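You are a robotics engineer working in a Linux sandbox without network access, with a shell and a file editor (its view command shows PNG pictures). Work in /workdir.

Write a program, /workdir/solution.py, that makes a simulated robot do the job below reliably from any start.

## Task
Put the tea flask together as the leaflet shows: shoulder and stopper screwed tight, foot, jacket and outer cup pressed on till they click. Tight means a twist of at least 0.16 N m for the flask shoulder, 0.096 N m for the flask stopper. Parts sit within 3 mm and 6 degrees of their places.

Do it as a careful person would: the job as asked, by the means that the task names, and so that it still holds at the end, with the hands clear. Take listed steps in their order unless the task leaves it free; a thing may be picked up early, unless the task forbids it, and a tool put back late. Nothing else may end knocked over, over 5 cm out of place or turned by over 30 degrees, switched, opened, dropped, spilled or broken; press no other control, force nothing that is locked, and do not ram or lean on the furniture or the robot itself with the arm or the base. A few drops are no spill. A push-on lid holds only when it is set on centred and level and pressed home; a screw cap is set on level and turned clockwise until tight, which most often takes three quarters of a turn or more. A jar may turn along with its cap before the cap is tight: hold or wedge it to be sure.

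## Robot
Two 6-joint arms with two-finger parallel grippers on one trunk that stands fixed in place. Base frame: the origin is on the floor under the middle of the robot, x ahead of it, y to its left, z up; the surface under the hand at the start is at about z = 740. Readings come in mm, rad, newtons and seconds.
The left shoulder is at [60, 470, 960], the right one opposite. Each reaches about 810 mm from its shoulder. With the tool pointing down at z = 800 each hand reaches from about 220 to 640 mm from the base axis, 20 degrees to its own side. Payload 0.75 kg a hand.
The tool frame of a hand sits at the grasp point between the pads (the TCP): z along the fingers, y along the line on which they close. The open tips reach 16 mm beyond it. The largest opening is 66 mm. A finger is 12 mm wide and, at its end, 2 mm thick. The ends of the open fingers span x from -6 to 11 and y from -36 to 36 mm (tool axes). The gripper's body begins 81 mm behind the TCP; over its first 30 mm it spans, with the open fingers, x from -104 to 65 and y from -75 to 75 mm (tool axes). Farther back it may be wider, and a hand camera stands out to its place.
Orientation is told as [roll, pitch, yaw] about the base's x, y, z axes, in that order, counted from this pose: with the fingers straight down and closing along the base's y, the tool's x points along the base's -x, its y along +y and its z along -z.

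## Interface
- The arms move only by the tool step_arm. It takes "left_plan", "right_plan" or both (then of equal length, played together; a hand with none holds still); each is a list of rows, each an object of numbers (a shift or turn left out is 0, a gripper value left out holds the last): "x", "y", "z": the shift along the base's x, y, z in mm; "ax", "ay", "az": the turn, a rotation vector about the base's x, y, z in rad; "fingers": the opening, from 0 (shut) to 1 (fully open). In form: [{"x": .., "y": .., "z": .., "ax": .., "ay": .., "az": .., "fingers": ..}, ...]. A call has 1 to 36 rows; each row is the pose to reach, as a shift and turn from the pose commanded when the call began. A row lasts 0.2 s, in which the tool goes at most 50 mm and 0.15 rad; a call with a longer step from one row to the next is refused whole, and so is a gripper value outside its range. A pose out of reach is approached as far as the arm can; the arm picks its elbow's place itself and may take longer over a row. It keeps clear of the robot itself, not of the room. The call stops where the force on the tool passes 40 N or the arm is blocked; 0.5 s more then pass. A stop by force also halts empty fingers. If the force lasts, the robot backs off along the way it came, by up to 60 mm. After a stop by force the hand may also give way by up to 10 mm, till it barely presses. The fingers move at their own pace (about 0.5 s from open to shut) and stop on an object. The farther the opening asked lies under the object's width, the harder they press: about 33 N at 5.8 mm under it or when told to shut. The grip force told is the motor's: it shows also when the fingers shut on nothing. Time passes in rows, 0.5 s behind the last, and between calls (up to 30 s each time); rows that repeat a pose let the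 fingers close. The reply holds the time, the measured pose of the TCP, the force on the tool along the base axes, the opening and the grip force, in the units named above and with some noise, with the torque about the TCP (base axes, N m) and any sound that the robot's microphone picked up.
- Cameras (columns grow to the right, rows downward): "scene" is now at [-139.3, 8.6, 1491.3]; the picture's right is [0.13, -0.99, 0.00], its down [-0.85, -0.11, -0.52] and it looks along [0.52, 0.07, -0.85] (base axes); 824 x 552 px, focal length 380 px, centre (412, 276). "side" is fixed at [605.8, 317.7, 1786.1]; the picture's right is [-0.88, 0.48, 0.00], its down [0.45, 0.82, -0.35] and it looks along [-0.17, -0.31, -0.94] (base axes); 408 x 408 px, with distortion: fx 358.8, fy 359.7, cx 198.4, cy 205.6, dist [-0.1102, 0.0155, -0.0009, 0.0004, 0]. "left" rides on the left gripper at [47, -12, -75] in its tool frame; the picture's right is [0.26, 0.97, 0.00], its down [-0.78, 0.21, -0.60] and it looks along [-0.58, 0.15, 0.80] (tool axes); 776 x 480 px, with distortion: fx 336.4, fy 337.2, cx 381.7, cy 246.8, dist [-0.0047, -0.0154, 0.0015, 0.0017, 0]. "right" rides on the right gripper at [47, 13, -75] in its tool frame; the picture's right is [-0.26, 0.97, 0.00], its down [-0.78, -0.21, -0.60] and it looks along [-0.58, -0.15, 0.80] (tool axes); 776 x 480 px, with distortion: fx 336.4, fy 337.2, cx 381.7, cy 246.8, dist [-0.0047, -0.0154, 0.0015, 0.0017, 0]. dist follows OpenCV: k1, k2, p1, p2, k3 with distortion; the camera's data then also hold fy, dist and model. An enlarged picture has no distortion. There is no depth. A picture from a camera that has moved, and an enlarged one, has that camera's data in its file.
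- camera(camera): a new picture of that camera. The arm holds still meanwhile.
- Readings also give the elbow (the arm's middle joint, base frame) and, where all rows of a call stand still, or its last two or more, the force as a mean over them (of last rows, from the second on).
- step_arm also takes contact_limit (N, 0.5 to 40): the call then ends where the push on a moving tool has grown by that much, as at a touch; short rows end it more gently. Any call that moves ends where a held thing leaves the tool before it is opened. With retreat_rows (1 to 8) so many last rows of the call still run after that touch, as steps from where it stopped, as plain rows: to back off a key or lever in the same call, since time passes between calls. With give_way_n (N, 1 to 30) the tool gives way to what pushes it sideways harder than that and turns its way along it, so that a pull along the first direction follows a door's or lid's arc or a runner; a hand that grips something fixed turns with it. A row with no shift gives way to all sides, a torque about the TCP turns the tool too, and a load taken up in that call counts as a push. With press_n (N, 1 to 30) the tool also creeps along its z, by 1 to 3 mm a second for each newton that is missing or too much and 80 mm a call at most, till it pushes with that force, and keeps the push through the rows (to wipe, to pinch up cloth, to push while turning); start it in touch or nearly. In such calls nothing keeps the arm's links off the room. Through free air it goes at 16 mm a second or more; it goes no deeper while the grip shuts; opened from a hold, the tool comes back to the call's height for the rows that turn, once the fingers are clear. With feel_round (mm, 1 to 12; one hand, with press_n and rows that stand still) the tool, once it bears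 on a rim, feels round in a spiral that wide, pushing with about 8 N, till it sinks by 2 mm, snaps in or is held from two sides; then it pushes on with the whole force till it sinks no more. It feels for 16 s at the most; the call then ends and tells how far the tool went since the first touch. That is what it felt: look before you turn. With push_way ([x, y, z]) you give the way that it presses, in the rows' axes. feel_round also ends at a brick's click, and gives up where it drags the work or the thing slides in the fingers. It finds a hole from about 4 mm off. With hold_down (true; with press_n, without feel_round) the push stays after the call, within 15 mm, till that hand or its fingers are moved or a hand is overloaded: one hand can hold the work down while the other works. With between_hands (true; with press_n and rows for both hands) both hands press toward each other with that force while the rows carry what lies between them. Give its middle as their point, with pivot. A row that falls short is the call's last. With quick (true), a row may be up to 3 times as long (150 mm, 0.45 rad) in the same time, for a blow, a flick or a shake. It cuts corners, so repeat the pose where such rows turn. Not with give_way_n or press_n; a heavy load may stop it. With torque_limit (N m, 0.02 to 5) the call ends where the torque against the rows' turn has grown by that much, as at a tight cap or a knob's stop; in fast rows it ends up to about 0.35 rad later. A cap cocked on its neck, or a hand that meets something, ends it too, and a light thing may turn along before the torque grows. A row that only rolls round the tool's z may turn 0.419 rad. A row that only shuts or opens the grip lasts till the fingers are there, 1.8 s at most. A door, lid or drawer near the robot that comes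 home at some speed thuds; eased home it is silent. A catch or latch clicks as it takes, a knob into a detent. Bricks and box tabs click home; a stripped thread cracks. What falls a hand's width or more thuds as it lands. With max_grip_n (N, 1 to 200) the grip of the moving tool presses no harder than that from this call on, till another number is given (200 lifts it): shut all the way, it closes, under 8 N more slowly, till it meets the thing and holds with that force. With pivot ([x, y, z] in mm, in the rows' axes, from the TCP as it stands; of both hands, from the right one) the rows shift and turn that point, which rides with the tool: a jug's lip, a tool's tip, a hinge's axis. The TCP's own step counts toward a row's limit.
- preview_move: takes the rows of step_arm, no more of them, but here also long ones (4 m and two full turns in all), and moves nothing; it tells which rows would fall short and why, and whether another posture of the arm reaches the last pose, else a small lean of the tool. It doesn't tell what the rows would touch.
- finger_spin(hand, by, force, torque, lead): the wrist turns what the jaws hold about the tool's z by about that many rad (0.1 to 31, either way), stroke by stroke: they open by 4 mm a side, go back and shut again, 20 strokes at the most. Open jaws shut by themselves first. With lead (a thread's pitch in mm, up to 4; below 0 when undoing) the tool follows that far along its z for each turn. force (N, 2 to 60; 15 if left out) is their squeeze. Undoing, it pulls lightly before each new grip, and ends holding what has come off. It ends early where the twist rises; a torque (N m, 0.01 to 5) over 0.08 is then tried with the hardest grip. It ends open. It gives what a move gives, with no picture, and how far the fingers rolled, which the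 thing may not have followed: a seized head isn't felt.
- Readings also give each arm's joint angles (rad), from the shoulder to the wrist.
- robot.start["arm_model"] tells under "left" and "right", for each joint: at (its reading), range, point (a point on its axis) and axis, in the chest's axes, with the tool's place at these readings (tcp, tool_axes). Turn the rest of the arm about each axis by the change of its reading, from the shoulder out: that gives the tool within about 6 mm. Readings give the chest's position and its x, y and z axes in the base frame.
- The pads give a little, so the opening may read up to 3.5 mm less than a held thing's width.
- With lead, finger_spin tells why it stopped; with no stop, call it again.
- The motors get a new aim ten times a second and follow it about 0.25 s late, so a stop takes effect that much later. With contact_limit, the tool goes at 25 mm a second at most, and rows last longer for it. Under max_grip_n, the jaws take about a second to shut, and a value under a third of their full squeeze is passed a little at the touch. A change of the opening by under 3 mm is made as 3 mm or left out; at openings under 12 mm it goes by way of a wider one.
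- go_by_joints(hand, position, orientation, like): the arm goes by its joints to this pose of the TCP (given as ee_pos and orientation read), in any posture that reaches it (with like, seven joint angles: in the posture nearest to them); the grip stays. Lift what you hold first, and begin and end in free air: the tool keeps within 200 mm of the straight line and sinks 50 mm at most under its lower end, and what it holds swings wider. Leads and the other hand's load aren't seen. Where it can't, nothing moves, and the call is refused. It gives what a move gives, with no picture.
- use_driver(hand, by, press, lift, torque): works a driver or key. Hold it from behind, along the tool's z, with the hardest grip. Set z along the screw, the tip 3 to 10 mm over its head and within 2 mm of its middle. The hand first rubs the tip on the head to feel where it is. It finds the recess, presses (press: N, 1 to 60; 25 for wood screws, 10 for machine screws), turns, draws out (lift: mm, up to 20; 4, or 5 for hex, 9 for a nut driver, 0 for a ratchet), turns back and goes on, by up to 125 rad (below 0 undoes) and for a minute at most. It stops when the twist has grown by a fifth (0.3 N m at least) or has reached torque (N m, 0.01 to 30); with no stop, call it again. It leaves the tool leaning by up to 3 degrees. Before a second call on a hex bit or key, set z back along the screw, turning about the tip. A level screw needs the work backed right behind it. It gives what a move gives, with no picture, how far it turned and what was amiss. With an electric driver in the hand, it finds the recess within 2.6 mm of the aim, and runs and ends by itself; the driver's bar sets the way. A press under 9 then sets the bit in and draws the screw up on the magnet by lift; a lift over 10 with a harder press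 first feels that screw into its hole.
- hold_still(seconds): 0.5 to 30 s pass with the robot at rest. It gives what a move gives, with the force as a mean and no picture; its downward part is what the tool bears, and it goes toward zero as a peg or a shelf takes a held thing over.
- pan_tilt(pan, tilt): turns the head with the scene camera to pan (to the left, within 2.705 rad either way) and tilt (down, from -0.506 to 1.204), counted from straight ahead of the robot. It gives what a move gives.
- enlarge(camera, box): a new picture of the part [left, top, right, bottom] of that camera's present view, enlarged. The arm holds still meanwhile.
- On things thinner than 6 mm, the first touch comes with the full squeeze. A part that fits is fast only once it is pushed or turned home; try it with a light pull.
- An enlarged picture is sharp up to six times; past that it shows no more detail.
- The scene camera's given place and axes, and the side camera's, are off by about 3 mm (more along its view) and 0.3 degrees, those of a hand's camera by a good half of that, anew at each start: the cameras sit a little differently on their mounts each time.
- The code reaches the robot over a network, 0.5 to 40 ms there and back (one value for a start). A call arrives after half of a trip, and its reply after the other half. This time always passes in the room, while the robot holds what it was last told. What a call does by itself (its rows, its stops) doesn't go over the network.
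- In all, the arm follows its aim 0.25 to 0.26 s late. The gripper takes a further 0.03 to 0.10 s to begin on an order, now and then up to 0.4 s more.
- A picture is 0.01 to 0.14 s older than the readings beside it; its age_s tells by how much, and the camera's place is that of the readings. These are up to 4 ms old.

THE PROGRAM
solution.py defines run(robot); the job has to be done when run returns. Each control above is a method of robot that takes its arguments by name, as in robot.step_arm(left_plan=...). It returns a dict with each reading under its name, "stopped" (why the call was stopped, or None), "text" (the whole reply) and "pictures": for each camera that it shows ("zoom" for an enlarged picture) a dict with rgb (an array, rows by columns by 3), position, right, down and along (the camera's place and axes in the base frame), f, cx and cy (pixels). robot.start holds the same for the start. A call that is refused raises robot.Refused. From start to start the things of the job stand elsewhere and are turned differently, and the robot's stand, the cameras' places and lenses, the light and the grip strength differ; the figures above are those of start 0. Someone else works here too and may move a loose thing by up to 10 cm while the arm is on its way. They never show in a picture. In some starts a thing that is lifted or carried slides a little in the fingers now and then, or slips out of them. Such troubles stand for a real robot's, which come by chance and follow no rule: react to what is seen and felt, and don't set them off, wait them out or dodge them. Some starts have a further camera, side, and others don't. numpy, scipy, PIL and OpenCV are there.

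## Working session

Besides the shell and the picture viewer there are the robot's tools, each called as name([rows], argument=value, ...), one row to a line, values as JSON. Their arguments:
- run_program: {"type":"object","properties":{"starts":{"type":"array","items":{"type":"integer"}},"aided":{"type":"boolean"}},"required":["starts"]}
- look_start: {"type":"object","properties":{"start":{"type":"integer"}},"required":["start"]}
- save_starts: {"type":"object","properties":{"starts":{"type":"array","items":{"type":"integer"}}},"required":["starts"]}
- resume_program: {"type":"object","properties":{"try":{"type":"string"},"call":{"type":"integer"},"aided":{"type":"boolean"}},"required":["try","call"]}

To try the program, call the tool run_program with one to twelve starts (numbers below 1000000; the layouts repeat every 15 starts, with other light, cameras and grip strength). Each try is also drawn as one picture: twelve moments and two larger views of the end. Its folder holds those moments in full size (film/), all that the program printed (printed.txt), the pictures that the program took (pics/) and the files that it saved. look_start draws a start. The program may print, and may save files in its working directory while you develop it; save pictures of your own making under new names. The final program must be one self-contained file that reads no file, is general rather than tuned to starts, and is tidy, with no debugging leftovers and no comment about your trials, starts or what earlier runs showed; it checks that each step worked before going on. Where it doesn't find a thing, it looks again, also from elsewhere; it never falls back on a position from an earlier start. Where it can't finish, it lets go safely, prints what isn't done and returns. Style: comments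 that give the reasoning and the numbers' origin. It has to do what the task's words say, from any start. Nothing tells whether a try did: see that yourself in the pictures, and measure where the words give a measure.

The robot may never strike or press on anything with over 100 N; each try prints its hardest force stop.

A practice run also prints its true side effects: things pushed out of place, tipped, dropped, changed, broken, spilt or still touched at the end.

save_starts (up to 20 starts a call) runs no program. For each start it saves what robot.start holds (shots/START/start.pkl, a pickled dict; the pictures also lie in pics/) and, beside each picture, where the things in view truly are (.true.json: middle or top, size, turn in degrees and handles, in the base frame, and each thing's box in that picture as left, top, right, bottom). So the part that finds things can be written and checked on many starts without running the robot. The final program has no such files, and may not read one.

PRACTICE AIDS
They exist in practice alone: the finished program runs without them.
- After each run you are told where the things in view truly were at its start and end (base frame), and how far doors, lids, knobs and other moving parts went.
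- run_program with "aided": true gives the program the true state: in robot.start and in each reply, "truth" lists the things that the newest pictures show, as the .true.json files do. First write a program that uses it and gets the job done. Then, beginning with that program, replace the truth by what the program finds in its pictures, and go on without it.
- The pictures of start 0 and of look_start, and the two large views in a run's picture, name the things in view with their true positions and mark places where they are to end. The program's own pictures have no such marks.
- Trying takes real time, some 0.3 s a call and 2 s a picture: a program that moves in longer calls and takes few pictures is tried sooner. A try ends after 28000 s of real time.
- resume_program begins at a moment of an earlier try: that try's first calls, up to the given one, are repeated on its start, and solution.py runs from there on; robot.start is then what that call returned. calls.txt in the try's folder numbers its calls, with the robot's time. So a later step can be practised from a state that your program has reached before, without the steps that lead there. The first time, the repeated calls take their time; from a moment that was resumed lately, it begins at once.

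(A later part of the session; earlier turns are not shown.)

```bash
cd /workdir && sed -n 1,620p solution.py
```

```text
"""Puts the tea flask together, part by part in the leaflet's order.

The parts fit with about 1 mm of play, while the arms' readings are off by several mm and some
degrees. So nothing fine is done by the readings alone: the parts' outlines are fitted to
pictures, and the hands are steered by what these show.

  survey    The scene camera finds the parts by colour and shape, and what else is on the table.
  planning  Grips, places and ways are chosen with room round the hands. The boot goes where
            both arms can work; a part that is out of reach or in the way is moved first.
  handling  A hand closes in on a part by its own camera, and then measures how it holds it.
  fitting   Two cameras line the part up over the flask. It is lowered till it bears, pressed
            till it clicks or screwed till it is tight, let go, and measured where it sits.
"""
import collections
import contextlib
import functools
import itertools

import cv2
import numpy as np
from scipy.spatial import cKDTree
from scipy.spatial.transform import Rotation

# ---------------------------------------------------------------- geometry
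# Lengths are in mm, angles in rad, poses are 4 x 4 matrices in the base frame.

TABLE = 740.0
X, Y, Z = np.eye(3)
DEG = np.pi / 180
norm, inv = np.linalg.norm, np.linalg.inv


class Trouble(Exception):
    """A step did not go as it should; it may be tried again."""


def unit(v):
    return np.asarray(v, float) / norm(v)


def turn(vector):
    return Rotation.from_rotvec(vector).as_matrix()


def turn_vector(R):
    return Rotation.from_matrix(R).as_rotvec()


def turn_onto(a, b):
    """The smallest turn that takes the unit vector a to b."""
    axis = np.cross(a, b)
    if norm(axis) < 1e-9:
        return np.eye(3) if a @ b > 0 else turn(np.pi * unit(np.cross(a, [.6, .8, .1])))
    return turn(unit(axis) * np.arctan2(norm(axis), a @ b))


def angle_between(a, b):
    return np.arctan2(norm(np.cross(a, b)), a @ b)


def pose(place=(0, 0, 0), R=np.eye(3)):
    T = np.eye(4)
    T[:3, :3], T[:3, 3] = R, place
    return T


def shifted(T, by):
    return pose(T[:3, 3] + by, T[:3, :3])


def backed(T, by):
    """The tool's pose drawn back along its fingers."""
    return shifted(T, -by * T[:3, 2])


def turned(T, R, about):
    return pose(about + R @ (T[:3, 3] - about), R @ T[:3, :3])


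def carried(T, points):
    return np.asarray(points, float) @ T[:3, :3].T + T[:3, 3]


def tool_axes(heading, lean=0.0):
    """Fingers down, then leant forward along the heading; the camera is at the rear."""
    return turn(heading * Z) @ turn((np.pi - lean) * Y)


def bearing(v):
    return np.arctan2(v[1], v[0])


def level(angle):
    return np.array([np.cos(angle), np.sin(angle), 0.0])


# ------------------------------------------------------------------ shapes


class Lathe:
    """A solid of revolution: its section as (radius, height) corners, counter-clockwise."""

    def __init__(self, section, at=(0, 0, 0)):
        self.section, self.at = np.array(section, float), np.array(at, float)
        self.sides = np.roll(self.section, -1, 0) - self.section
        self.lengths = norm(self.sides, axis=1)
        self.normals = self.sides[:, ::-1] * [1, -1] / self.lengths[:, None]
        self.radius, self.height = self.section.max(0)

    def moved(self, by):
        return Lathe(self.section, self.at + by)

    def hides(self, points, eye):
        """Whether the line from each point to the eye meets one of the section's cones."""
        P, D = points - self.at, eye - points
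        real = self.section[:, 0] + np.abs(self.sides[:, 0]) > 0
        (r, z), (dr, dz) = self.section[real].T, self.sides[real].T
        dz = np.where(np.abs(dz) < 1e-3, 1e-3, dz)
        r0, r1 = r + dr / dz * (P[:, 2:] - z), dr / dz * D[:, 2:]
        a = (D[:, :2] ** 2).sum(1)[:, None] - r1 ** 2
        b = (P[:, :2] * D[:, :2]).sum(1)[:, None] - r0 * r1
        square = b * b - a * ((P[:, :2] ** 2).sum(1)[:, None] - r0 ** 2)
        root, hit = np.sqrt(np.maximum(square, 0)), False
        for t in ((-b + root) / a, (-b - root) / a):
            along = (P[:, 2:] + t * D[:, 2:] - z) / dz
            hit = hit | ((square > 0) & (t > 0) & (t < 1) & (along >= 0) & (along <= 1)).any(1)
        return hit

    def edges(self, eye, step):
        """Points on the edges that face the eye, with their tangents, outward normals, and
        whether they are outline (a jump in depth) rather than a mere crease."""
        eye, found = eye - self.at, []
        for i, (r, z) in enumerate(self.section):
            if r == 0:
                continue
            count = int(np.clip(2 * np.pi * r / step, 24, 200))
            angles = (np.arange(count) + .5) * 2 * np.pi / count
            out = np.c_[np.cos(angles), np.sin(angles), np.zeros(count)]
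            P = r * out + z * Z
            sight = (eye - P) / norm(eye - P, axis=1, keepdims=True)
            faces = [self.normals[j, 0] * out + self.normals[j, 1] * Z for j in (i - 1, i)]
            facing = [(face * sight).sum(1) for face in faces]
            outline = facing[0] * facing[1] < 0
            # A crease is of use only where no other edge runs right beside it.
            wide = np.minimum(facing[0] * self.lengths[i - 1], facing[1] * self.lengths[i]) > step
            keep = outline | wide
            found.append((P[keep], np.cross(Z, out)[keep], (faces[0] + faces[1])[keep], outline[keep]))
            # The two lines along which the sight grazes the side that begins at this corner.
            nr, nz = self.normals[i]
            if nr > 0.2 and self.lengths[i] > 2.5:
                cosine = (nr * r + nz * (z - eye[2])) / (nr * norm(eye[:2]))
                count = int(np.clip(self.lengths[i] / step, 2, 80))
                line = self.section[i] + (np.arange(count)[:, None] + .5) / count * self.sides[i]
                for sign in (1, -1) if abs(cosine) < 1 else ():
                    out = level(bearing(eye) + sign * np.arccos(cosine))
                    tangent = unit(self.sides[i, 0] * out + self.sides[i, 1] * Z)
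                    found.append((line[:, :1] * out + line[:, 1:] * Z, np.tile(tangent, (count, 1)),
                                  np.tile(nr * out + nz * Z, (count, 1)), np.ones(count, bool)))
        P, tangents, normals, outline = map(np.concatenate, zip(*found))
        return P + self.at, tangents, normals, outline


class Wire:
    """Straight outline edges, each as its two ends."""

    def __init__(self, lines):
        self.lines = np.array(lines, float)

    def hides(self, points, eye):
        return np.zeros(len(points), bool)

    def edges(self, eye, step):
        shares = np.linspace(.12, .88, 16)[:, None]
        P = np.concatenate([a + shares * (b - a) for a, b in self.lines])
        tangents = np.repeat([unit(b - a) for a, b in self.lines], len(shares), 0)
        return P, tangents, 0 * P, np.ones(len(P), bool)


class Slab:
    """A box whose x and y ranges taper from one z to another: a piece of a hand."""

    def __init__(self, z0, x0, y0, z1, x1=None, y1=None):
        self.z = np.array([z0, z1], float)
        self.ranges = np.array([[x0, y0], [x1 or x0, y1 or y0]], float)

    def hides(self, points, eye, margin=1.5):
        """Clips the lines of sight against the six faces, widened by the margin."""
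        planes = [(-Z, -self.z.min()), (Z, self.z.max())]
        for axis, end in itertools.product((0, 1), (0, 1)):
            slope = np.diff(self.ranges[:, axis, end])[0] / np.diff(self.z)[0]
            sign = 2 * end - 1
            planes.append((sign * (np.eye(3)[axis] - slope * Z),
                           sign * (self.ranges[0, axis, end] - slope * self.z[0])))
        normals, offsets = map(np.array, zip(*planes))
        rate = (eye - points) @ normals.T
        t = (offsets + margin - points @ normals.T) / np.where(rate == 0, 1e-9, rate)
        return np.where(rate < 0, t, 0).max(1).clip(0) < np.where(rate >= 0, t, 1).min(1).clip(None, 1)

    def skin(self, spacing=18):
        """Points all over the surface."""
        extents = np.r_[np.diff(self.ranges)[..., 0].max(0), np.ptp(self.z)]
        shares = np.array(list(itertools.product(*(np.linspace(0, 1, int(e / spacing) + 2) for e in extents))))
        shares = shares[((shares == 0) | (shares == 1)).any(1)]
        ranges = self.ranges[0] + shares[:, 2, None, None] * (self.ranges[1] - self.ranges[0])
        return np.c_[ranges[..., 0] + shares[:, :2] * np.diff(ranges)[..., 0],
                     self.z[0] + shares[:, 2] * (self.z[1] - self.z[0])]


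def hand_slabs(opening):
    """The hand in its tool frame, measured from pictures of it: fingers, rail, wrist, the
    camera on its stalk and the bracket opposite."""
    def across(side, thickness):
        return sorted([side * opening / 2, side * (opening / 2 + thickness)])
    fingers = [Slab(15.5, (-0.5, 9), across(side, 2.5), -58, (-27, 29), across(side, 27)) for side in (1, -1)]
    carriages = [Slab(-58, (-24, 24), across(side, 27), -76) for side in (1, -1)]
    return fingers + carriages + [Slab(-76, (-30, 30), (-75, 75), -106), Slab(-106, (-38, 32), (-32, 32), -235),
                                  Slab(-66, (30, 65), (-25, 25), -93), Slab(-86, (-104, -30), (-33, 33), -134)]


def finger_edges(opening):
    """The fingers' outline as the hand's own camera sees it: the tip and the edges leading to it."""
    lines = np.array([((8.8, -0.2, 14.2), (-0.7, -0.4, 13.8)), ((0.0, -0.5, 15.3), (-11.7, 2.7, -17.4)),
                      ((8.5, 1.0, 15.7), (15.4, 14.9, -17.7))])
    return Wire([(line + opening / 2 * Y) * [1, side, 1] for line in lines for side in (1, -1)])


# ------------------------------------------------------------------- parts


class Part:
    """A part of the flask. Its frame has the origin in the middle of its base and z up its axis.

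    section  its outline, measured from enlarged pictures
    seat     the height of its base over the table in the finished flask
    gates    heights of its base at which it is lined up, the last 3 mm over the narrowest entry
    host     the part on which it is centred
    pinch    the point between the pads, how far that lies behind the fingertips, the width there
    squeeze  the grip force in N: low for rubber and foam, which would bulge
    push     the most force in N that it may take to go home
    twist    the torque in N m that makes it tight, if it is screwed on
    wall     the wall's thickness, if it can be carried by that
    neck     the like of pinch for a long part that stands and is taken from above
    prod     the opening at which two fingertips can push it down from above
    droop    the angle by which its top end points down when it lies on its side

    T is its pose, None while unknown; taken and source are the last grip on it and where it lay
    then; goal is its pose at the flask's base, once it has been carried there; fallen tells that
    it may lie any way up, and fast that it has clicked or is tight.
    """

    def __init__(self, name, section, seat=0.0, gates=(), host=None, pinch=None, squeeze=200, push=10,
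                 twist=0.0, click=False, eye=None, wall=0.0, neck=None, prod=0.0, droop=0.0):
        self.name, self.seat, self.gates, self.host = name, seat, gates, host
        self.shapes = [Lathe(section)] + ([eye] if eye else [])
        self.radius, self.height = self.shapes[0].radius, self.shapes[0].height
        self.base = 2 * max(radius for radius, height in section if height < 8)
        self.pinch, self.behind, self.width = pinch or (None, 0, 0)
        self.squeeze, self.push, self.twist, self.click = squeeze, push, twist, click
        self.wall, self.neck, self.prod, self.droop = wall, neck, prod, droop
        self.long, self.cup = self.height > 100, name.endswith('cup')
        self.T = self.taken = self.source = self.goal = None
        self.fallen = self.fast = False

    @property
    def centre(self):
        return carried(self.T, self.height / 2 * Z)

    @property
    def axis(self):
        return self.T[:3, 2]

    @property
    def excess(self):
        """How far it is above its seat."""
        return self.T[2, 3] - TABLE - self.seat

    @property
    def entered(self):
        return self.T[2, 3] - TABLE < self.gates[-1] - 5

    def resting(self, R):
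        """Its pose when it is turned like that and rests on the table, its middle over the origin."""
        # The round faces are made of flats, which lie 0.5 mm inside the outline.
        height = ((self.shapes[0].section - [0.5, 0]) @ [norm(R[:2, 2]), -R[2, 2]]).max()
        return pose(np.r_[-self.height / 2 * R[:2, 2], TABLE + height], R)

    def body(self, shift=0.0, twist=0.0):
        return Body(self.shapes, self.T, shift, twist, self.height / 2 * Z)

    def skin(self):
        """Points on the cylinders that enclose it."""
        return np.array([shape.at + shape.radius * level(angle) + z * Z for shape in self.shapes
                         for z in np.linspace(0, shape.height, int(shape.height / 25) + 2)
                         for angle in np.arange(10) * np.pi / 5])

    def distances(self, points):
        """From the points to those cylinders."""
        P, found = carried(inv(self.T), points), []
        for shape in self.shapes:
            out = np.hypot(P[..., 0] - shape.at[0], P[..., 1] - shape.at[1]) - shape.radius
            over = np.abs(P[..., 2] - shape.height / 2) - shape.height / 2
            found.append(np.where((out > 0) & (over > 0), np.hypot(out, over), np.maximum(out, over)))
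        return np.min(found, 0)


class Lump(Part):
    """Something low that is no part of the flask, as the box round these points of the table."""

    def __init__(self, points, height):
        middle, size, angle = cv2.minAreaRect(points[:, :2].astype('f4'))
        self.half = np.r_[size, height] / 2
        super().__init__('lump', [(0, 0), (max(size) / 2, 0), (max(size) / 2, height), (0, height)])
        self.T = pose([*middle, TABLE], turn(angle * DEG * Z))

    def distances(self, points):
        out = np.abs(carried(inv(self.T), points) - self.half * Z) - self.half
        return norm(out.clip(0), axis=-1) + out.max(-1).clip(None, 0)


def flask_parts():
    """In the leaflet's order. Push fits take up to 25 N, so 30 N may be used on them."""
    return [
        # The boot is wider than the hand opens: it is pinched by its wall.
        Part('boot', [(0, 0), (33.7, 0), (34.5, .8), (34.5, 12.2), (33.7, 13), (31, 13), (30, 12), (30, 4), (0, 4)],
             squeeze=10, wall=4.5),
        Part('foot', [(0, 0), (28.7, 0), (29.5, .8), (29.5, 16), (26.3, 16), (26.3, 28.5), (24.8, 30), (22, 30),
                      (20.8, 28.8), (20.8, 16), (0, 16)],
             4, (16,), 'boot', ((0, 0, 25.5), 5.5, 52.6), push=30, click=True),
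        Part('cushion', [(0, 0), (19, 0), (19.8, .8), (19.8, 23.2), (19, 24), (8.5, 24), (5.3, 20.5), (5.3, 3), (0, 3)],
             20, (37,), 'foot', ((0, 0, 20), 4, 39.6), squeeze=12, prod=26),
< truncated lines 331-340 >
...169), 'jacket', ((47.5, 0, 9), 6, 33), wall=4, prod=62,
             eye=Lathe([(11.5, 0), (15.7, 0), (16.5, .8), (16.5, 15.2), (15.7, 16), (11.5, 16)], (47.5, 0, 0))),
        # Gripped from outside, the gasket would go oval.
        Part('gasket', [(17.2, 0), (21.7, 0), (22.5, .8), (22.5, 9.2), (21.7, 10), (17.2, 10)],
             180, (204,), 'liner', squeeze=10, push=30, wall=5.3, prod=37),
        Part('strainer', [(0, 0), (11.5, 0), (12.8, 1.5), (12.8, 46), (16.4, 46), (16.4, 53), (15.4, 54),
                          (11.8, 54), (11.8, 2), (0, 2)],
             155, (203,), 'liner', ((0, 0, 50.5), 3.5, 32.8), squeeze=15),
        Part('shoulder', [(26.5, 0), (29.7, 0), (29.7, 30), (20.5, 30), (20.5, 53), (19.5, 54), (17.5, 54),
                          (16.5, 53), (16.5, 26), (26.5, 26)],
             166, (194, 181), 'jacket', ((0, 0, 46.5), 9, 41), twist=0.16, droop=20 * DEG),
        Part('stopper', [(0, 0), (14.5, 0), (15.8, 1.3), (15.8, 10), (19.2, 10), (19.2, 26), (0, 26)],
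             211, (224,), 'shoulder', ((0, 0, 21), 5.5, 38.4), twist=0.096),
        Part('inner cup', [(22, 0), (24.5, 0), (24.5, 45.5), (23, 47), (0, 47), (0, 44), (22, 44)],
             195.5, (240, 223), 'shoulder', ((0, 0, 37), 10, 49), squeeze=15, prod=26),
        Part('outer cup', [(26, 0), (28.5, 0), (28.5, 50.5), (27, 52), (0, 52), (0, 49), (26, 49)],
             195, (246,), 'inner cup', ((0, 0, 40), 12, 57), push=30, click=True, prod=26)]


# ------------------------------------------------------------------ vision


class Unknown:
    """A pose to be fitted. It stays near its first value by the given spreads: of its middle
    (mm) and of its turn about it (rad), along the base axes. A spread of 0 holds it fixed."""

    def __init__(self, T, shift=0.0, twist=0.0, middle=(0, 0, 0)):
        self.T, self.first, self.middle = T, T, np.array(middle, float)
        self.spread = np.r_[np.broadcast_to(shift, 3), np.broadcast_to(twist, 3)] + 1e-5

    @property
    def centre(self):
        return carried(self.T, self.middle)

    def offset(self):
        return np.r_[self.centre - carried(self.first, self.middle),
                     turn_vector(self.T[:3, :3] @ self.first[:3, :3].T)]

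    def nudge(self, by):
        self.T = shifted(turned(self.T, turn(by[3:]), self.centre), by[:3])


class Body(Unknown):
    """Shapes that move as one."""

    def __init__(self, shapes, T, shift=0.0, twist=0.0, middle=(0, 0, 0)):
        super().__init__(T, shift, twist, middle)
        self.shapes = shapes

    def hides(self, points, eye):
        back = inv(self.T)
        points, eye = carried(back, points), carried(back, eye)
        hidden = np.zeros(len(points), bool)
        for shape in self.shapes:
            hidden[~hidden] = shape.hides(points[~hidden], eye)
        return hidden


def camera_pose(picture):
    axes = np.array([picture['right'], picture['down'], picture['along']], float).T
    return pose(picture['position'], Rotation.from_matrix(axes).as_matrix())


class View(Unknown):
    """A picture without distortion and the pose of its camera. A hand's camera carries that
    hand along: a body whose pose is given in the camera's frame."""

    def __init__(self, picture, T=None, shift=0.0, twist=0.0, hand=None):
        super().__init__(camera_pose(picture) if T is None else T, shift, twist)
        self.hand, self.blockers = hand, []
        self.rgb, self.f = picture['rgb'], picture['f']
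        self.size = np.array(self.rgb.shape[1::-1])
        self.origin = np.array([picture['cx'], picture['cy']]) - 0.5
        # The root evens out the contrast of edges between dark and between light things.
        self.image = 20 * np.sqrt(cv2.GaussianBlur(self.rgb.astype('f4'), (0, 0), 0.8) + 8)
        self.edge_maps = None

    def project(self, points):
        """Pixels and depths."""
        C = carried(inv(self.T), points)
        return self.origin + self.f * C[..., :2] / np.maximum(C[..., 2:], 1), C[..., 2]

    def rays(self, pixels):
        pixels = np.atleast_2d(pixels)
        return np.c_[(pixels - self.origin) / self.f, np.ones(len(pixels))] @ self.T[:3, :3].T

    def pulls(self, points, directions):
        """How far each point's pixel goes along its direction as the point moves."""
        pixels, depths = self.project(points)
        inward = ((pixels - self.origin) * directions).sum(1)
        return np.c_[self.f * directions, -inward] / depths[:, None] @ self.T[:3, :3].T

    def edges_of(self, body, others=(), spacing=5):
        """The body's edges that should show: points, pixels, unit normals, outline or not."""
        eye = self.T[:3, 3]
        step = spacing * max(self.project(body.centre)[1], 40) / self.f
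        parts = [shape.edges(carried(inv(body.T), eye), step) for shape in body.shapes]
        P, tangents, normals, outline = map(np.concatenate, zip(*parts))
        P, R = carried(body.T, P), body.T[:3, :3]
        pixels, depths = self.project(P)
        keep = (depths > 15) & (pixels > 4).all(1) & (pixels < self.size - 5).all(1)
        lifted = P + 0.08 * normals @ R.T
        blockers = [body] + [other for other in [*others, *self.blockers] if other is not body]
        if self.hand:
            blockers.append(Body(self.hand.shapes, self.T @ self.hand.T))
        for blocker in blockers:
            keep[keep] = ~blocker.hides(lifted[keep], eye)
        along = self.project(P[keep] + 0.1 * tangents[keep] @ R.T)[0] - pixels[keep]
        across = along[:, ::-1] * [1, -1] / (norm(along, axis=1, keepdims=True) + 1e-12)
        return P[keep], pixels[keep], across, outline[keep]

    def match(self, pixels, across, blur):
        """The distance from each pixel to the picture's edges across it, averaged over the
        four strongest by strength and nearness (within about blur pixels), and a weight."""
        steps = np.arange(-int(3 * blur) - 3, int(3 * blur) + 4.)
        strip = 0
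        for aside in (-2, 0, 2):
            grid = ((pixels + aside * across[:, ::-1] * [1, -1])[:, None]
                    + steps[:, None] * across[:, None]).astype('f4')
            strip = strip + cv2.remap(self.image, grid, None, cv2.INTER_LINEAR,
                                      borderMode=cv2.BORDER_REPLICATE) / 3
        slope = norm(strip[:, 2:] - strip[:, :-2], axis=2) / 2
        a, b, c = slope[:, :-2], slope[:, 1:-1], slope[:, 2:]
        # Highlights and shadows have broad slopes: an edge counts for what it stands out from those.
        broad = cv2.morphologyEx(slope, cv2.MORPH_OPEN, np.ones((1, 9)))[:, 1:-1]
        peaks = np.where((b >= a) & (b > c), b - 0.6 * broad, 0)
        best = np.argsort(-peaks, 1)[:, :4]
        where = np.take_along_axis(steps[2:-2] + (a - c) / 2 / np.minimum(a - 2 * b + c, -1e-6), best, 1)
        strength = np.take_along_axis(peaks, best, 1)
        # Grain stands out by about 1, the faintest true edges by 4.
        weights = strength ** 3 / (strength ** 3 + 4.0 ** 3) * np.exp(-0.5 * (where / blur) ** 2)
        total = weights.sum(1)
        return (weights * where).sum(1) / (total + 1e-12), total / (total + 0.15)

    def likeness(self, body, others, moves):
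        """How well (0 to 1) the body's outline lies on the picture's edges after each of the
        moves (in pixels), or None if too little of it shows. Works at half size, with the
        edges sorted into 8 directions."""
        _, pixels, across, outline = self.edges_of(body, others, 8)
        if outline.sum() < 10:
            return None
        if self.edge_maps is None:
            small = cv2.resize(self.image, None, fx=.5, fy=.5, interpolation=cv2.INTER_AREA)
            gx, gy = cv2.Sobel(small, -1, 1, 0) / 8, cv2.Sobel(small, -1, 0, 1) / 8
            slopes = [norm(gx * np.float32(np.cos(a)) + gy * np.float32(np.sin(a)), axis=2)
                      for a in np.arange(8) * np.pi / 8]
            clear = [cv2.morphologyEx(np.maximum(slopes[k] - slopes[k - 4] - 1, 0), cv2.MORPH_TOPHAT, np.ones((5, 5)))
                     for k in range(8)]
            self.edge_maps = [cv2.GaussianBlur(cv2.dilate(c / (c + 5), np.ones((3, 3))), (0, 0), 1.2)
                              for c in clear]
        moves = np.round(moves / 2).astype(int).clip(-200, 200)
        span = np.abs(moves).max()
        maps = [np.pad(m, span, constant_values=0.2) for m in self.edge_maps]
        total = np.zeros((2 * span + 1, 2 * span + 1), 'f4')
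        directions = np.round(bearing(across[outline].T) * 8 / np.pi).astype(int) % 8
        for (u, v), k in zip((pixels[outline] / 2).astype(int), directions):
            total += maps[k][v:v + 2 * span + 1, u:u + 2 * span + 1]
        return total[moves[:, 1] + span, moves[:, 0] + span] / outline.sum()

    def support(self, body, others=(), inner=False):
        """The share of the body's visible outline, or of its inner edges, that lies on edges of the
        picture, and its number of points."""
        _, pixels, across, outline = self.edges_of(body, others)
        chosen = outline != inner
        if chosen.sum() < 10:
            return 0.0, 0
        return float(self.match(pixels[chosen], across[chosen], 1.0)[1].mean() / 0.86), int(chosen.sum())


def adjust(unknowns, sightings):
    """One Gauss-Newton step. A sighting is a view, a body, points of the body, directions in
    the picture, how far the points should go along them, and weights."""
    slots = {id(u): slice(6 * i, 6 * i + 6) for i, u in enumerate(unknowns)}
    firmness = np.concatenate([u.spread for u in unknowns]) ** -2.0
    H, g = np.diag(firmness), -firmness * np.concatenate([u.offset() for u in unknowns])
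    for view, body, points, directions, misses, weights in sightings:
        pulls, J = view.pulls(points, directions), np.zeros((len(points), len(g)))
        for unknown, sign in ((body, 1), (view, -1)):
            if id(unknown) in slots:
                J[:, slots[id(unknown)]] = sign * np.c_[pulls, np.cross(points - unknown.centre, pulls)]
        H += J.T @ (J * weights[:, None])
        g += J.T @ (weights * misses)
    step = np.linalg.solve(H, g)
    for unknown in unknowns:
        unknown.nudge(step[slots[id(unknown)]])


def fit(views, bodies, blockers=(), blurs=(6, 4, 3, 2, 1.4, 1, 1)):
    """Lays the bodies' edges on the pictures', matching them ever more narrowly."""
    for blur in blurs:
        sightings = []
        for view, body in itertools.product(views, bodies):
            points, pixels, across, outline = view.edges_of(body, [*bodies, *blockers])
            if len(points) >= 5:
                misses, weights = view.match(pixels, across, blur)
                sightings.append((view, body, points, across, misses,
                                  weights * np.where(outline, 1, 0.4) / (2 * blur) ** 2))
        adjust([*views, *bodies], sightings)


def likely_shifts(views, body, others, reaches):
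    """The shifts, at most three, that lay the body best on the pictures. The reaches are
    vectors that say how far it may be off, either way."""
    steps = [np.linspace(-1, 1, 2 * int(norm(reach) / (0.5 * len(reaches))) + 1) for reach in reaches]
    shares = np.stack(np.meshgrid(*steps), -1).reshape(-1, len(reaches))
    shifts, scores, moves = shares @ reaches, [], []
    for view in views:
        move = view.project(body.centre + shifts)[0] - view.project(body.centre)[0]
        score = view.likeness(body, others, move)
        if score is not None:
            scores, moves = scores + [score], moves + [move]
    if not scores:
        return [np.zeros(3)]
    score, moves, found = np.mean(scores, 0) - 0.04 * (shares ** 2).sum(1), np.hstack(moves), []
    worth_trying = score.max() - 0.15
    while len(found) < 3 and score.max() > worth_trying:
        best = score.argmax()
        found.append(shifts[best])
        score[norm(moves - moves[best], axis=1) < 11] = -1
    return found


def try_places(views, bodies, others, steps):
    """Fits from each likely place of the steps in turn, and keeps the best support."""
    everything = [*bodies, *others]
    if not steps:
        fit(views, bodies, others)
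        supports = np.array([view.support(body, everything) for view in views for body in bodies])
        # A highlight may pass for the outline of something farther off: an unlikely camera counts against a fit.
        surprise = sum(((view.offset() / view.spread) ** 2).sum() for view in views)
        return np.average(supports[:, 0], weights=np.sqrt(supports[:, 1]) + 1e-9) - min(0.004 * surprise, 0.15)
    (body, stray, reaches), unknowns = steps[0], [*views, *bodies]
    looked_at, start, outcomes = views if stray is body else [stray], [u.T for u in unknowns], []
    for shift in likely_shifts(looked_at, body, everything, reaches):
        if stray is body:
            body.T = shifted(body.T, shift)
        else:
            move = stray.project(body.centre + shift)[0] - stray.project(body.centre)[0]
            adjust([stray], [(stray, body, np.tile(body.centre, (2, 1)), np.eye(2), move, np.ones(2))])
        if steps[1:]:
            fit(looked_at, [body], everything, (6, 4, 2))
        outcomes.append((try_places(views, bodies, others, steps[1:]), [u.T for u in unknowns]))
        for unknown, T in zip(unknowns, start):
            unknown.T = T
        if outcomes[-1][0] > 0.9:
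            break
    support, poses = max(outcomes, key=lambda outcome: outcome[0])
    for unknown, T in zip(unknowns, poses):
        unknown.T = T
    return support


def search(views, bodies, others, steps):
    """A fit from afar; gives its support. Each step names a body, what is out of place (the body
    or a view), and by how much it may be. Thin parts have edges side by side, and a fit may
    settle on the wrong ones, so a doubtful fit is made again: from the best pose so far and from
    the expected one in turn, shaken a little."""
    expected = [(unknown, unknown.T) for unknown in [*views, *bodies]]
    support, dice = try_places(views, bodies, others, steps), np.random.default_rng(0)
    for attempt, enough in enumerate([0.93] + 9 * [0.87] + 6 * [0.78]):
        if not 0.35 < support < enough:
            break
        best = [(unknown, unknown.T) for unknown in [*views, *bodies]]
        for unknown, T in best if attempt % 2 else expected:
            unknown.T = T
        for body, stray, _ in steps if attempt else []:
            if stray is body:
                body.nudge(0.3 * body.spread * dice.normal(size=6))
            else:
                pixel = stray.project(body.centre)[0]
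                stray.nudge(0.6 * stray.spread * dice.normal(size=6))
                back = turn_onto(unit(stray.rays(pixel)[0]), unit(body.centre - stray.centre))
                stray.T = turned(stray.T, back, stray.centre)
        shaken = try_places(views, bodies, others, [])
        if shaken > support + 0.01:
            support = shaken
        else:
            for unknown, T in best:
                unknown.T = T
    return support
```

run_program(starts=[173,174,175,176,177,178,179,180,181,182,183,184])

```text
start 173: the program ran to its end; ended at 1781 s after 1033 calls; force stops 0; side effects: none; picture: runs/049_start173/film.png
truly, at the start (base frame, mm): flask boot middle [562.0, 227.0, 746.0], turned 114.0 degrees; liner cushion middle [513.0, 642.0, 752.0], turned -8.0 degrees; steel liner middle [477.0, 497.0, 764.0], turned -123.0 degrees; carry loop middle [499.0, -112.0, 748.0], turned -117.0 degrees; neck gasket middle [431.0, 285.0, 745.0], turned 0.0 degrees; tea strainer middle [426.0, 153.0, 767.0], turned -14.0 degrees; inner cup middle [364.0, 178.0, 764.0], turned -84.0 degrees; flask foot middle [693.0, 362.0, 755.0], turned 92.0 degrees; flask jacket middle [729.0, 545.0, 772.0], turned 120.0 degrees; flask shoulder middle [502.0, 28.0, 767.0], turned -90.0 degrees; flask stopper middle [481.0, 367.0, 753.0], turned -65.0 degrees; outer cup middle [570.0, 347.0, 766.0], turned -140.0 degrees; liner block middle [610.0, 440.0, 752.0], turned -90.0 degrees
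truly, at the end (base frame, mm): flask boot middle [386.0, 146.0, 746.0], turned 102.0 degrees; liner cushion middle [387.0, 146.0, 772.0], turned 3.0 degrees; steel liner middle [386.0, 147.0, 855.0], turned 25.0 degrees; carry loop middle [397.0, 157.0, 890.0], turned 44.0 degrees; neck gasket middle [386.0, 147.0, 925.0], turned 75.0 degrees; tea strainer middle [386.0, 147.0, 922.0], turned 58.0 degrees; inner cup middle [386.0, 146.0, 958.0], turned 9.0 degrees; flask foot middle [386.0, 146.0, 759.0], turned 136.0 degrees; flask jacket middle [386.0, 146.0, 839.0], turned 103.0 degrees; flask shoulder middle [386.0, 146.0, 933.0], turned 135.0 degrees; flask stopper middle [386.0, 146.0, 964.0], turned 175.0 degrees; outer cup middle [386.0, 146.0, 961.0], turned -80.0 degrees; liner block middle [610.0, 440.0, 752.0], turned -90.0 degrees
The flask is together.

start 174: the program ran to its end; ended at 2038 s after 1128 calls; force stops 0; side effects: none; picture: runs/049_start174/film.png
truly, at the start (base frame, mm): flask boot middle [369.0, 376.0, 746.0], turned 127.0 degrees; liner cushion middle [471.0, -68.0, 752.0], turned 111.0 degrees; steel liner middle [523.0, 33.0, 764.0], turned 132.0 degrees; carry loop middle [575.0, -171.0, 748.0], turned 8.0 degrees; neck gasket middle [409.0, -224.0, 745.0], turned -97.0 degrees; tea strainer middle [348.0, 65.0, 767.0], turned -154.0 degrees; inner cup middle [573.0, -295.0, 764.0], turned 19.0 degrees; flask foot middle [614.0, 145.0, 755.0], turned -130.0 degrees; flask jacket middle [691.0, 494.0, 772.0], turned -132.0 degrees; flask shoulder middle [346.0, -62.0, 767.0], turned 56.0 degrees; flask stopper middle [648.0, -347.0, 753.0], turned -172.0 degrees; outer cup middle [512.0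, 429.0, 766.0], turned -173.0 degrees; liner block middle [610.0, 290.0, 752.0], turned -90.0 degrees
truly, at the end (base frame, mm): flask boot middle [381.0, 171.0, 746.0], turned 73.0 degrees; liner cushion middle [381.0, 171.0, 772.0], turned 91.0 degrees; steel liner middle [381.0, 171.0, 855.0], turned 1.0 degrees; carry loop middle [372.0, 183.0, 890.0], turned 126.0 degrees; neck gasket middle [380.0, 171.0, 925.0], turned -26.0 degrees; tea strainer middle [381.0, 171.0, 922.0], turned -76.0 degrees; inner cup middle [381.0, 171.0, 958.0], turned 155.0 degrees; flask foot middle [381.0, 171.0, 759.0], turned -85.0 degrees; flask jacket middle [381.0, 171.0, 839.0], turned 101.0 degrees; flask shoulder middle [381.0, 171.0, 933.0], turned -44.0 degrees; flask stopper middle [381.0, 171.0, 964.0], turned 111.0 degrees; outer cup middle [381.0, 171.0, 961.0], turned -127.0 degrees
gasket: the gasket is not where it was
The flask is together.

start 175: the program ran to its end; ended at 2006 s after 1069 calls; force stops 0; side effects: none; picture: runs/049_start175/film.png
truly, at the start (base frame, mm): flask boot middle [440.0, 186.0, 746.0], turned -119.0 degrees; liner cushion middle [516.0, 545.0, 752.0], turned -125.0 degrees; steel liner middle [464.0, 382.0, 764.0], turned -98.0 degrees; carry loop middle [634.0, 148.0, 748.0], turned 25.0 degrees; neck gasket middle [425.0, -106.0, 745.0], turned 76.0 degrees; tea strainer middle [555.0, 328.0, 767.0], turned 129.0 degrees; inner cup middle [463.0, -28.0, 764.0], turned -130.0 degrees; flask foot middle [402.0, 492.0, 755.0], turned -123.0 degrees; flask jacket middle [745.0, 434.0, 772.0], turned 89.0 degrees; flask shoulder middle [632.0, -189.0, 767.0], turned -47.0 degrees; flask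 stopper middle [605.0, -2.0, 753.0], turned -168.0 degrees; outer cup middle [397.0, 646.0, 766.0], turned 69.0 degrees
truly, at the end (base frame, mm): flask boot middle [397.0, 143.0, 746.0], turned -125.0 degrees; liner cushion middle [398.0, 143.0, 772.0], turned -91.0 degrees; steel liner middle [397.0, 143.0, 855.0], turned 48.0 degrees; carry loop middle [408.0, 153.0, 890.0], turned 42.0 degrees; neck gasket middle [397.0, 144.0, 925.0], turned -165.0 degrees; tea strainer middle [397.0, 143.0, 922.0], turned -163.0 degrees; inner cup middle [398.0, 143.0, 958.0], turned -67.0 degrees; flask foot middle [397.0, 143.0, 759.0], turned -90.0 degrees; flask jacket middle [397.0, 143.0, 839.0], turned 88.0 degrees; flask shoulder middle [397.0, 143.0, 933.0], turned -105.0 degrees; flask stopper middle [397.0, 143.0, 964.0], turned -151.0 degrees; outer cup middle [397.0, 143.0, 961.0], turned 84.0 degrees; liner block middle [610.0, 440.0, 752.0], turned -90.0 degrees
The flask is together.

start 176: the program ran to its end; ended at 2198 s after 1175 calls; force stops 0; side effects: none; picture: runs/049_start176/film.png
truly, at the start (base frame, mm): flask boot middle [464.0, 192.0, 746.0], turned 0.0 degrees; liner cushion middle [468.0, 302.0, 752.0], turned 2.0 degrees; steel liner middle [285.0, 379.0, 764.0], turned 27.0 degrees; carry loop middle [623.0, -208.0, 748.0], turned -75.0 degrees; neck gasket middle [389.0, -38.0, 745.0], turned -117.0 degrees; tea strainer middle [677.0, 119.0, 767.0], turned -156.0 degrees; inner cup middle [496.0, -164.0, 764.0], turned 48.0 degrees; flask foot middle [631.0, 18.0, 755.0], turned -131.0 degrees; flask jacket middle [434.0, 399.0, 772.0], turned 15.0 degrees; flask shoulder middle [560.0, 149.0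, 767.0], turned 102.0 degrees; flask stopper middle [466.0, -32.0, 753.0], turned 128.0 degrees; outer cup middle [392.0, 106.0, 766.0], turned 70.0 degrees; liner block middle [610.0, 240.0, 752.0], turned -90.0 degrees
truly, at the end (base frame, mm): flask boot middle [377.0, 148.0, 746.0], turned -5.0 degrees; liner cushion middle [377.0, 148.0, 772.0], turned 67.0 degrees; steel liner middle [377.0, 148.0, 855.0], turned 39.0 degrees; carry loop middle [362.0, 149.0, 890.0], turned 178.0 degrees; neck gasket middle [377.0, 149.0, 925.0], turned -11.0 degrees; tea strainer middle [377.0, 148.0, 922.0], turned -77.0 degrees; inner cup middle [377.0, 148.0, 958.0], turned 150.0 degrees; flask foot middle [377.0, 148.0, 759.0], turned 163.0 degrees; flask jacket middle [377.0, 148.0, 839.0], turned 113.0 degrees; flask shoulder middle [377.0, 148.0, 933.0], turned 7.0 degrees; flask stopper middle [377.0, 148.0, 964.0], turned 68.0 degrees; outer cup middle [377.0, 148.0, 961.0], turned 158.0 degrees
boot: the left arm did not get there: stopped in row 4 (left hand): the held thing left the tool; the commanded pose is now the measured one
boot: the left arm did not get there: stopped in row 2 (left hand): the held thing left the tool; the commanded pose is now the measured one
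boot: the left arm did not get there: stopped in row 6 (left hand): the held thing left the tool; the commanded pose is now the measured one
The flask is together.

start 177: the program ran to its end; ended at 1853 s after 1041 calls; force stops 0; side effects: none; picture: runs/049_start177/film.png
truly, at the start (base frame, mm): flask boot middle [607.0, 221.0, 746.0], turned -88.0 degrees; liner cushion middle [380.0, 414.0, 752.0], turned 147.0 degrees; steel liner middle [547.0, 209.0, 763.0], turned -11.0 degrees; carry loop middle [517.0, -235.0, 748.0], turned 7.0 degrees; neck gasket middle [560.0, 95.0, 745.0], turned 36.0 degrees; tea strainer middle [338.0, 145.0, 767.0], turned 39.0 degrees; inner cup middle [446.0, -48.0, 764.0], turned -172.0 degrees; flask foot middle [479.0, 437.0, 755.0], turned 132.0 degrees; flask jacket middle [461.0, 294.0, 772.0], turned 178.0 degrees; flask shoulder middle [403.0, -173.0, 767.0], turned -26.0 degrees; flask stopper middle [599.0, -152.0, 753.0], turned -94.0 degrees; outer cup middle [650.0, 457.0, 766.0], turned -93.0 degrees
truly, at the end (base frame, mm): flask boot middle [361.0, 137.0, 746.0], turned -117.0 degrees; liner cushion middle [361.0, 136.0, 772.0], turned -173.0 degrees; steel liner middle [361.0, 137.0, 855.0], turned 67.0 degrees; carry loop middle [375.0, 143.0, 890.0], turned 25.0 degrees; neck gasket middle [360.0, 137.0, 925.0], turned 106.0 degrees; tea strainer middle [361.0, 136.0, 922.0], turned 126.0 degrees; inner cup middle [361.0, 137.0, 958.0], turned -110.0 degrees; flask foot middle [361.0, 137.0, 759.0], turned 112.0 degrees; flask jacket middle [361.0, 137.0, 839.0], turned 78.0 degrees; flask shoulder middle [361.0, 137.0, 933.0], turned -106.0 degrees; flask stopper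 middle [361.0, 137.0, 964.0], turned -141.0 degrees; outer cup middle [361.0, 137.0, 961.0], turned 100.0 degrees
loop: the left arm did not get there: out of reach
The flask is together.

start 178: the program ran to its end; ended at 2006 s after 1167 calls; force stops 0; side effects: none; picture: runs/049_start178/film.png
truly, at the start (base frame, mm): flask boot middle [508.0, 278.0, 746.0], turned -114.0 degrees; liner cushion middle [723.0, 401.0, 752.0], turned 52.0 degrees; steel liner middle [395.0, 320.0, 764.0], turned 67.0 degrees; carry loop middle [580.0, -39.0, 748.0], turned -57.0 degrees; neck gasket middle [581.0, -153.0, 745.0], turned 134.0 degrees; tea strainer middle [574.0, 112.0, 767.0], turned 17.0 degrees; inner cup middle [471.0, -76.0, 764.0], turned -11.0 degrees; flask foot middle [624.0, 200.0, 755.0], turned -53.0 degrees; flask jacket middle [401.0, 407.0, 772.0], turned -34.0 degrees; flask shoulder middle [359.0, 170.0, 767.0], turned -167.0 degrees; flask stopper middle [453.0, 109.0, 753.0], turned -29.0 degrees; outer cup middle [468.0, 578.0, 766.0], turned 47.0 degrees; liner block middle [610.0, 390.0, 752.0], turned -90.0 degrees
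truly, at the end (base frame, mm): flask boot middle [333.0, 138.0, 746.0], turned -139.0 degrees; liner cushion middle [333.0, 138.0, 772.0], turned 100.0 degrees; steel liner middle [333.0, 138.0, 855.0], turned 2.0 degrees; carry loop middle [344.0, 150.0, 890.0], turned 46.0 degrees; neck gasket middle [332.0, 139.0, 925.0], turned -146.0 degrees; tea strainer middle [333.0, 139.0, 922.0], turned 93.0 degrees; inner cup middle [334.0, 139.0, 958.0], turned 109.0 degrees; flask foot middle [333.0, 138.0, 759.0], turned 10.0 degrees; flask jacket middle [333.0, 138.0, 839.0], turned 108.0 degrees; flask shoulder middle [333.0, 138.0, 933.0], turned 104.0 degrees; flask stopper middle [333.0, 138.0, 964.0], turned -117.0 degrees; outer cup middle [333.0, 138.0, 961.0], turned 77.0 degrees
The flask is together.

start 179: the program ran to its end; ended at 1952 s after 1083 calls; force stops 0; side effects: none; picture: runs/049_start179/film.png
truly, at the start (base frame, mm): flask boot middle [360.0, 167.0, 746.0], turned -61.0 degrees; liner cushion middle [475.0, 289.0, 752.0], turned 12.0 degrees; steel liner middle [362.0, 474.0, 764.0], turned 20.0 degrees; carry loop middle [391.0, -27.0, 748.0], turned 25.0 degrees; neck gasket middle [453.0, 175.0, 745.0], turned 7.0 degrees; tea strainer middle [536.0, -45.0, 767.0], turned -171.0 degrees; inner cup middle [371.0, -158.0, 764.0], turned -104.0 degrees; flask foot middle [527.0, 66.0, 755.0], turned -133.0 degrees; flask jacket middle [715.0, 205.0, 772.0], turned 78.0 degrees; flask shoulder middle [594.0, 230.0, 767.0], turned 104.0 degrees; flask stopper middle [526.0, -266.0, 753.0], turned -20.0 degrees; outer cup middle [337.0, 273.0, 766.0], turned 72.0 degrees; liner block middle [610.0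, 340.0, 752.0], turned -90.0 degrees; flask leaflet middle [740.0, -167.0, 873.0], turned -98.0 degrees
truly, at the end (base frame, mm): flask boot middle [345.0, 116.0, 746.0], turned -68.0 degrees; liner cushion middle [345.0, 116.0, 772.0], turned 72.0 degrees; steel liner middle [346.0, 116.0, 855.0], turned 10.0 degrees; carry loop middle [358.0, 124.0, 890.0], turned 29.0 degrees; neck gasket middle [345.0, 117.0, 925.0], turned 46.0 degrees; tea strainer middle [346.0, 117.0, 922.0], turned -83.0 degrees; inner cup middle [346.0, 116.0, 958.0], turned -16.0 degrees; flask foot middle [345.0, 116.0, 759.0], turned -60.0 degrees; flask jacket middle [345.0, 116.0, 839.0], turned 109.0 degrees; flask shoulder middle [345.0, 116.0, 933.0], turned -17.0 degrees; flask stopper middle [345.0, 116.0, 964.0], turned -81.0 degrees; outer cup middle [345.0, 116.0, 961.0], turned 146.0 degrees
The flask is together.

start 180: the program ran to its end; ended at 1884 s after 1102 calls; force stops 0; side effects: none; picture: runs/049_start180/film.png
truly, at the start (base frame, mm): flask boot middle [537.0, 70.0, 746.0], turned 22.0 degrees; liner cushion middle [631.0, 151.0, 752.0], turned -52.0 degrees; steel liner middle [375.0, 269.0, 764.0], turned -146.0 degrees; carry loop middle [457.0, -291.0, 748.0], turned 63.0 degrees; neck gasket middle [393.0, -18.0, 745.0], turned 147.0 degrees; tea strainer middle [522.0, -10.0, 767.0], turned -5.0 degrees; inner cup middle [449.0, -174.0, 764.0], turned 50.0 degrees; flask foot middle [537.0, 203.0, 755.0], turned -169.0 degrees; flask jacket middle [277.0, 268.0, 772.0], turned 101.0 degrees; flask shoulder middle [291.0, -50.0, 767.0], turned 9.0 degrees; flask stopper middle [609.0, -89.0, 753.0], turned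 -34.0 degrees; outer cup middle [377.0, 471.0, 766.0], turned -74.0 degrees; liner block middle [610.0, 290.0, 752.0], turned -90.0 degrees
truly, at the end (base frame, mm): flask boot middle [412.0, 151.0, 746.0], turned 64.0 degrees; liner cushion middle [412.0, 151.0, 772.0], turned 11.0 degrees; steel liner middle [412.0, 152.0, 855.0], turned 14.0 degrees; carry loop middle [399.0, 159.0, 890.0], turned 147.0 degrees; neck gasket middle [411.0, 152.0, 925.0], turned 170.0 degrees; tea strainer middle [412.0, 152.0, 922.0], turned 144.0 degrees; inner cup middle [412.0, 152.0, 958.0], turned 123.0 degrees; flask foot middle [412.0, 151.0, 759.0], turned -96.0 degrees; flask jacket middle [412.0, 151.0, 839.0], turned 118.0 degrees; flask shoulder middle [412.0, 151.0, 933.0], turned -66.0 degrees; flask stopper middle [412.0, 151.0, 964.0], turned -64.0 degrees; outer cup middle [412.0, 151.0, 961.0], turned -30.0 degrees
gasket: the left arm did not get there: stopped in row 3 (left hand): the held thing left the tool; the commanded pose is now the measured one
The flask is together.

start 181: the program ran to its end; ended at 1960 s after 1069 calls; force stops 0; side effects: none; picture: runs/049_start181/film.png
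truly, at the start (base frame, mm): flask boot middle [431.0, 326.0, 746.0], turned -146.0 degrees; liner cushion middle [536.0, 318.0, 752.0], turned 84.0 degrees; steel liner middle [442.0, 207.0, 764.0], turned -98.0 degrees; carry loop middle [319.0, -87.0, 748.0], turned 83.0 degrees; neck gasket middle [619.0, -286.0, 745.0], turned -13.0 degrees; tea strainer middle [513.0, -22.0, 767.0], turned 165.0 degrees; inner cup middle [582.0, 92.0, 764.0], turned 84.0 degrees; flask foot middle [314.0, 475.0, 755.0], turned 27.0 degrees; flask jacket middle [747.0, 315.0, 772.0], turned 88.0 degrees; flask shoulder middle [445.0, 82.0, 767.0], turned -46.0 degrees; flask stopper middle [494.0, -180.0, 753.0], turned 24.0 degrees; outer cup middle [567.0, 532.0, 766.0], turned -168.0 degrees; liner block middle [610.0, 340.0, 752.0], turned -90.0 degrees
truly, at the end (base frame, mm): flask boot middle [351.0, 172.0, 746.0], turned -160.0 degrees; liner cushion middle [350.0, 172.0, 772.0], turned 135.0 degrees; steel liner middle [350.0, 172.0, 855.0], turned 39.0 degrees; carry loop middle [335.0, 174.0, 890.0], turned 172.0 degrees; neck gasket middle [349.0, 173.0, 925.0], turned 129.0 degrees; tea strainer middle [350.0, 172.0, 922.0], turned -85.0 degrees; inner cup middle [351.0, 172.0, 958.0], turned 174.0 degrees; flask foot middle [351.0, 172.0, 759.0], turned 82.0 degrees; flask jacket middle [351.0, 172.0, 839.0], turned 54.0 degrees; flask shoulder middle [350.0, 172.0, 933.0], turned -127.0 degrees; flask stopper middle [350.0, 172.0, 964.0], turned -27.0 degrees; outer cup middle [350.0, 172.0, 961.0], turned -138.0 degrees
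loop: the loop is not where it was
The flask is together.

start 182: the program ran to its end; ended at 2016 s after 1130 calls; force stops 0; side effects: none; picture: runs/049_start182/film.png
truly, at the start (base frame, mm): flask boot middle [542.0, 17.0, 746.0], turned -87.0 degrees; liner cushion middle [691.0, 231.0, 752.0], turned -152.0 degrees; steel liner middle [507.0, 330.0, 764.0], turned 6.0 degrees; carry loop middle [538.0, -223.0, 748.0], turned -89.0 degrees; neck gasket middle [359.0, 5.0, 745.0], turned -47.0 degrees; tea strainer middle [542.0, -91.0, 767.0], turned -10.0 degrees; inner cup middle [264.0, 64.0, 764.0], turned -18.0 degrees; flask foot middle [475.0, 110.0, 755.0], turned 80.0 degrees; flask jacket middle [449.0, 218.0, 772.0], turned 158.0 degrees; flask shoulder middle [451.0, -136.0, 767.0], turned 6.0 degrees; flask stopper middle [607.0, 191.0, 753.0], turned -126.0 degrees; outer cup middle [503.0, 505.0, 766.0], turned 26.0 degrees; flask leaflet middle [765.0, -167.0, 873.0], turned -94.0 degrees; liner block middle [610.0, 340.0, 752.0], turned -90.0 degrees
truly, at the end (base frame, mm): flask boot middle [329.0, 89.0, 746.0], turned -5.0 degrees; liner cushion middle [329.0, 89.0, 772.0], turned -91.0 degrees; steel liner middle [329.0, 89.0, 855.0], turned 17.0 degrees; carry loop middle [315.0, 92.0, 890.0], turned 167.0 degrees; neck gasket middle [328.0, 90.0, 925.0], turned 53.0 degrees; tea strainer middle [329.0, 89.0, 922.0], turned 107.0 degrees; inner cup middle [330.0, 89.0, 958.0], turned 87.0 degrees; flask foot middle [329.0, 89.0, 759.0], turned -175.0 degrees; flask jacket middle [329.0, 89.0, 839.0], turned 99.0 degrees; flask shoulder middle [329.0, 89.0, 933.0], turned -112.0 degrees; flask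 stopper middle [329.0, 89.0, 964.0], turned 114.0 degrees; outer cup middle [329.0, 89.0, 961.0], turned 65.0 degrees
loop: the right arm did not get there: stopped in row 8 (right hand): the held thing left the tool; the commanded pose is now the measured one
The flask is together.

start 183: the program ran to its end; ended at 2040 s after 1085 calls; force stops 0; side effects: none; picture: runs/049_start183/film.png
truly, at the start (base frame, mm): flask boot middle [654.0, 194.0, 746.0], turned -8.0 degrees; liner cushion middle [519.0, 210.0, 752.0], turned 143.0 degrees; steel liner middle [269.0, 313.0, 764.0], turned 56.0 degrees; carry loop middle [512.0, -187.0, 748.0], turned 172.0 degrees; neck gasket middle [621.0, 302.0, 745.0], turned -148.0 degrees; tea strainer middle [551.0, 16.0, 767.0], turned 65.0 degrees; inner cup middle [407.0, -106.0, 764.0], turned -96.0 degrees; flask foot middle [300.0, 509.0, 755.0], turned 32.0 degrees; flask jacket middle [352.0, 389.0, 772.0], turned 95.0 degrees; flask shoulder middle [344.0, 65.0, 767.0], turned 104.0 degrees; flask stopper middle [620.0, -29.0, 753.0], turned 54.0 degrees; outer cup middle [427.0, 263.0, 766.0], turned -92.0 degrees; liner block middle [610.0, 390.0, 752.0], turned -90.0 degrees
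truly, at the end (base frame, mm): flask boot middle [384.0, 131.0, 746.0], turned -29.0 degrees; liner cushion middle [384.0, 131.0, 772.0], turned -144.0 degrees; steel liner middle [384.0, 131.0, 855.0], turned 29.0 degrees; carry loop middle [394.0, 142.0, 890.0], turned 49.0 degrees; neck gasket middle [384.0, 131.0, 925.0], turned -62.0 degrees; tea strainer middle [383.0, 131.0, 922.0], turned 146.0 degrees; inner cup middle [384.0, 131.0, 958.0], turned 6.0 degrees; flask foot middle [384.0, 131.0, 759.0], turned 62.0 degrees; flask jacket middle [384.0, 131.0, 839.0], turned 162.0 degrees; flask shoulder middle [384.0, 131.0, 933.0], turned 31.0 degrees; flask stopper middle [384.0, 131.0, 964.0], turned 25.0 degrees; outer cup middle [384.0, 131.0, 961.0], turned -93.0 degrees
liner: the left arm did not get there: out of reach
strainer: the left arm did not get there: stopped in row 7 (left hand): the held thing left the tool; the commanded pose is now the measured one
The flask is together.

start 184: the program ran to its end; ended at 1789 s after 1035 calls; force stops 0; side effects: none; picture: runs/049_start184/film.png
truly, at the start (base frame, mm): flask boot middle [354.0, 171.0, 746.0], turned 64.0 degrees; liner cushion middle [458.0, 477.0, 752.0], turned 122.0 degrees; steel liner middle [396.0, 104.0, 764.0], turned 137.0 degrees; carry loop middle [601.0, -45.0, 748.0], turned -139.0 degrees; neck gasket middle [653.0, 224.0, 745.0], turned 156.0 degrees; tea strainer middle [365.0, -90.0, 767.0], turned -9.0 degrees; inner cup middle [489.0, -266.0, 764.0], turned 36.0 degrees; flask foot middle [518.0, 265.0, 755.0], turned 94.0 degrees; flask jacket middle [316.0, 329.0, 772.0], turned 91.0 degrees; flask shoulder middle [561.0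, 121.0, 767.0], turned 22.0 degrees; flask stopper middle [275.0, -102.0, 753.0], turned 138.0 degrees; outer cup middle [756.0, 385.0, 766.0], turned -4.0 degrees
truly, at the end (base frame, mm): flask boot middle [393.0, 143.0, 746.0], turned 60.0 degrees; liner cushion middle [393.0, 143.0, 772.0], turned 169.0 degrees; steel liner middle [393.0, 143.0, 855.0], turned 43.0 degrees; carry loop middle [404.0, 154.0, 890.0], turned 42.0 degrees; neck gasket middle [392.0, 143.0, 925.0], turned -128.0 degrees; tea strainer middle [392.0, 143.0, 922.0], turned 93.0 degrees; inner cup middle [393.0, 144.0, 958.0], turned 155.0 degrees; flask foot middle [393.0, 143.0, 759.0], turned 153.0 degrees; flask jacket middle [393.0, 143.0, 839.0], turned 118.0 degrees; flask shoulder middle [393.0, 143.0, 933.0], turned -85.0 degrees; flask stopper middle [393.0, 143.0, 964.0], turned -12.0 degrees; outer cup middle [393.0, 143.0, 961.0], turned 41.0 degrees
The flask is together.
```

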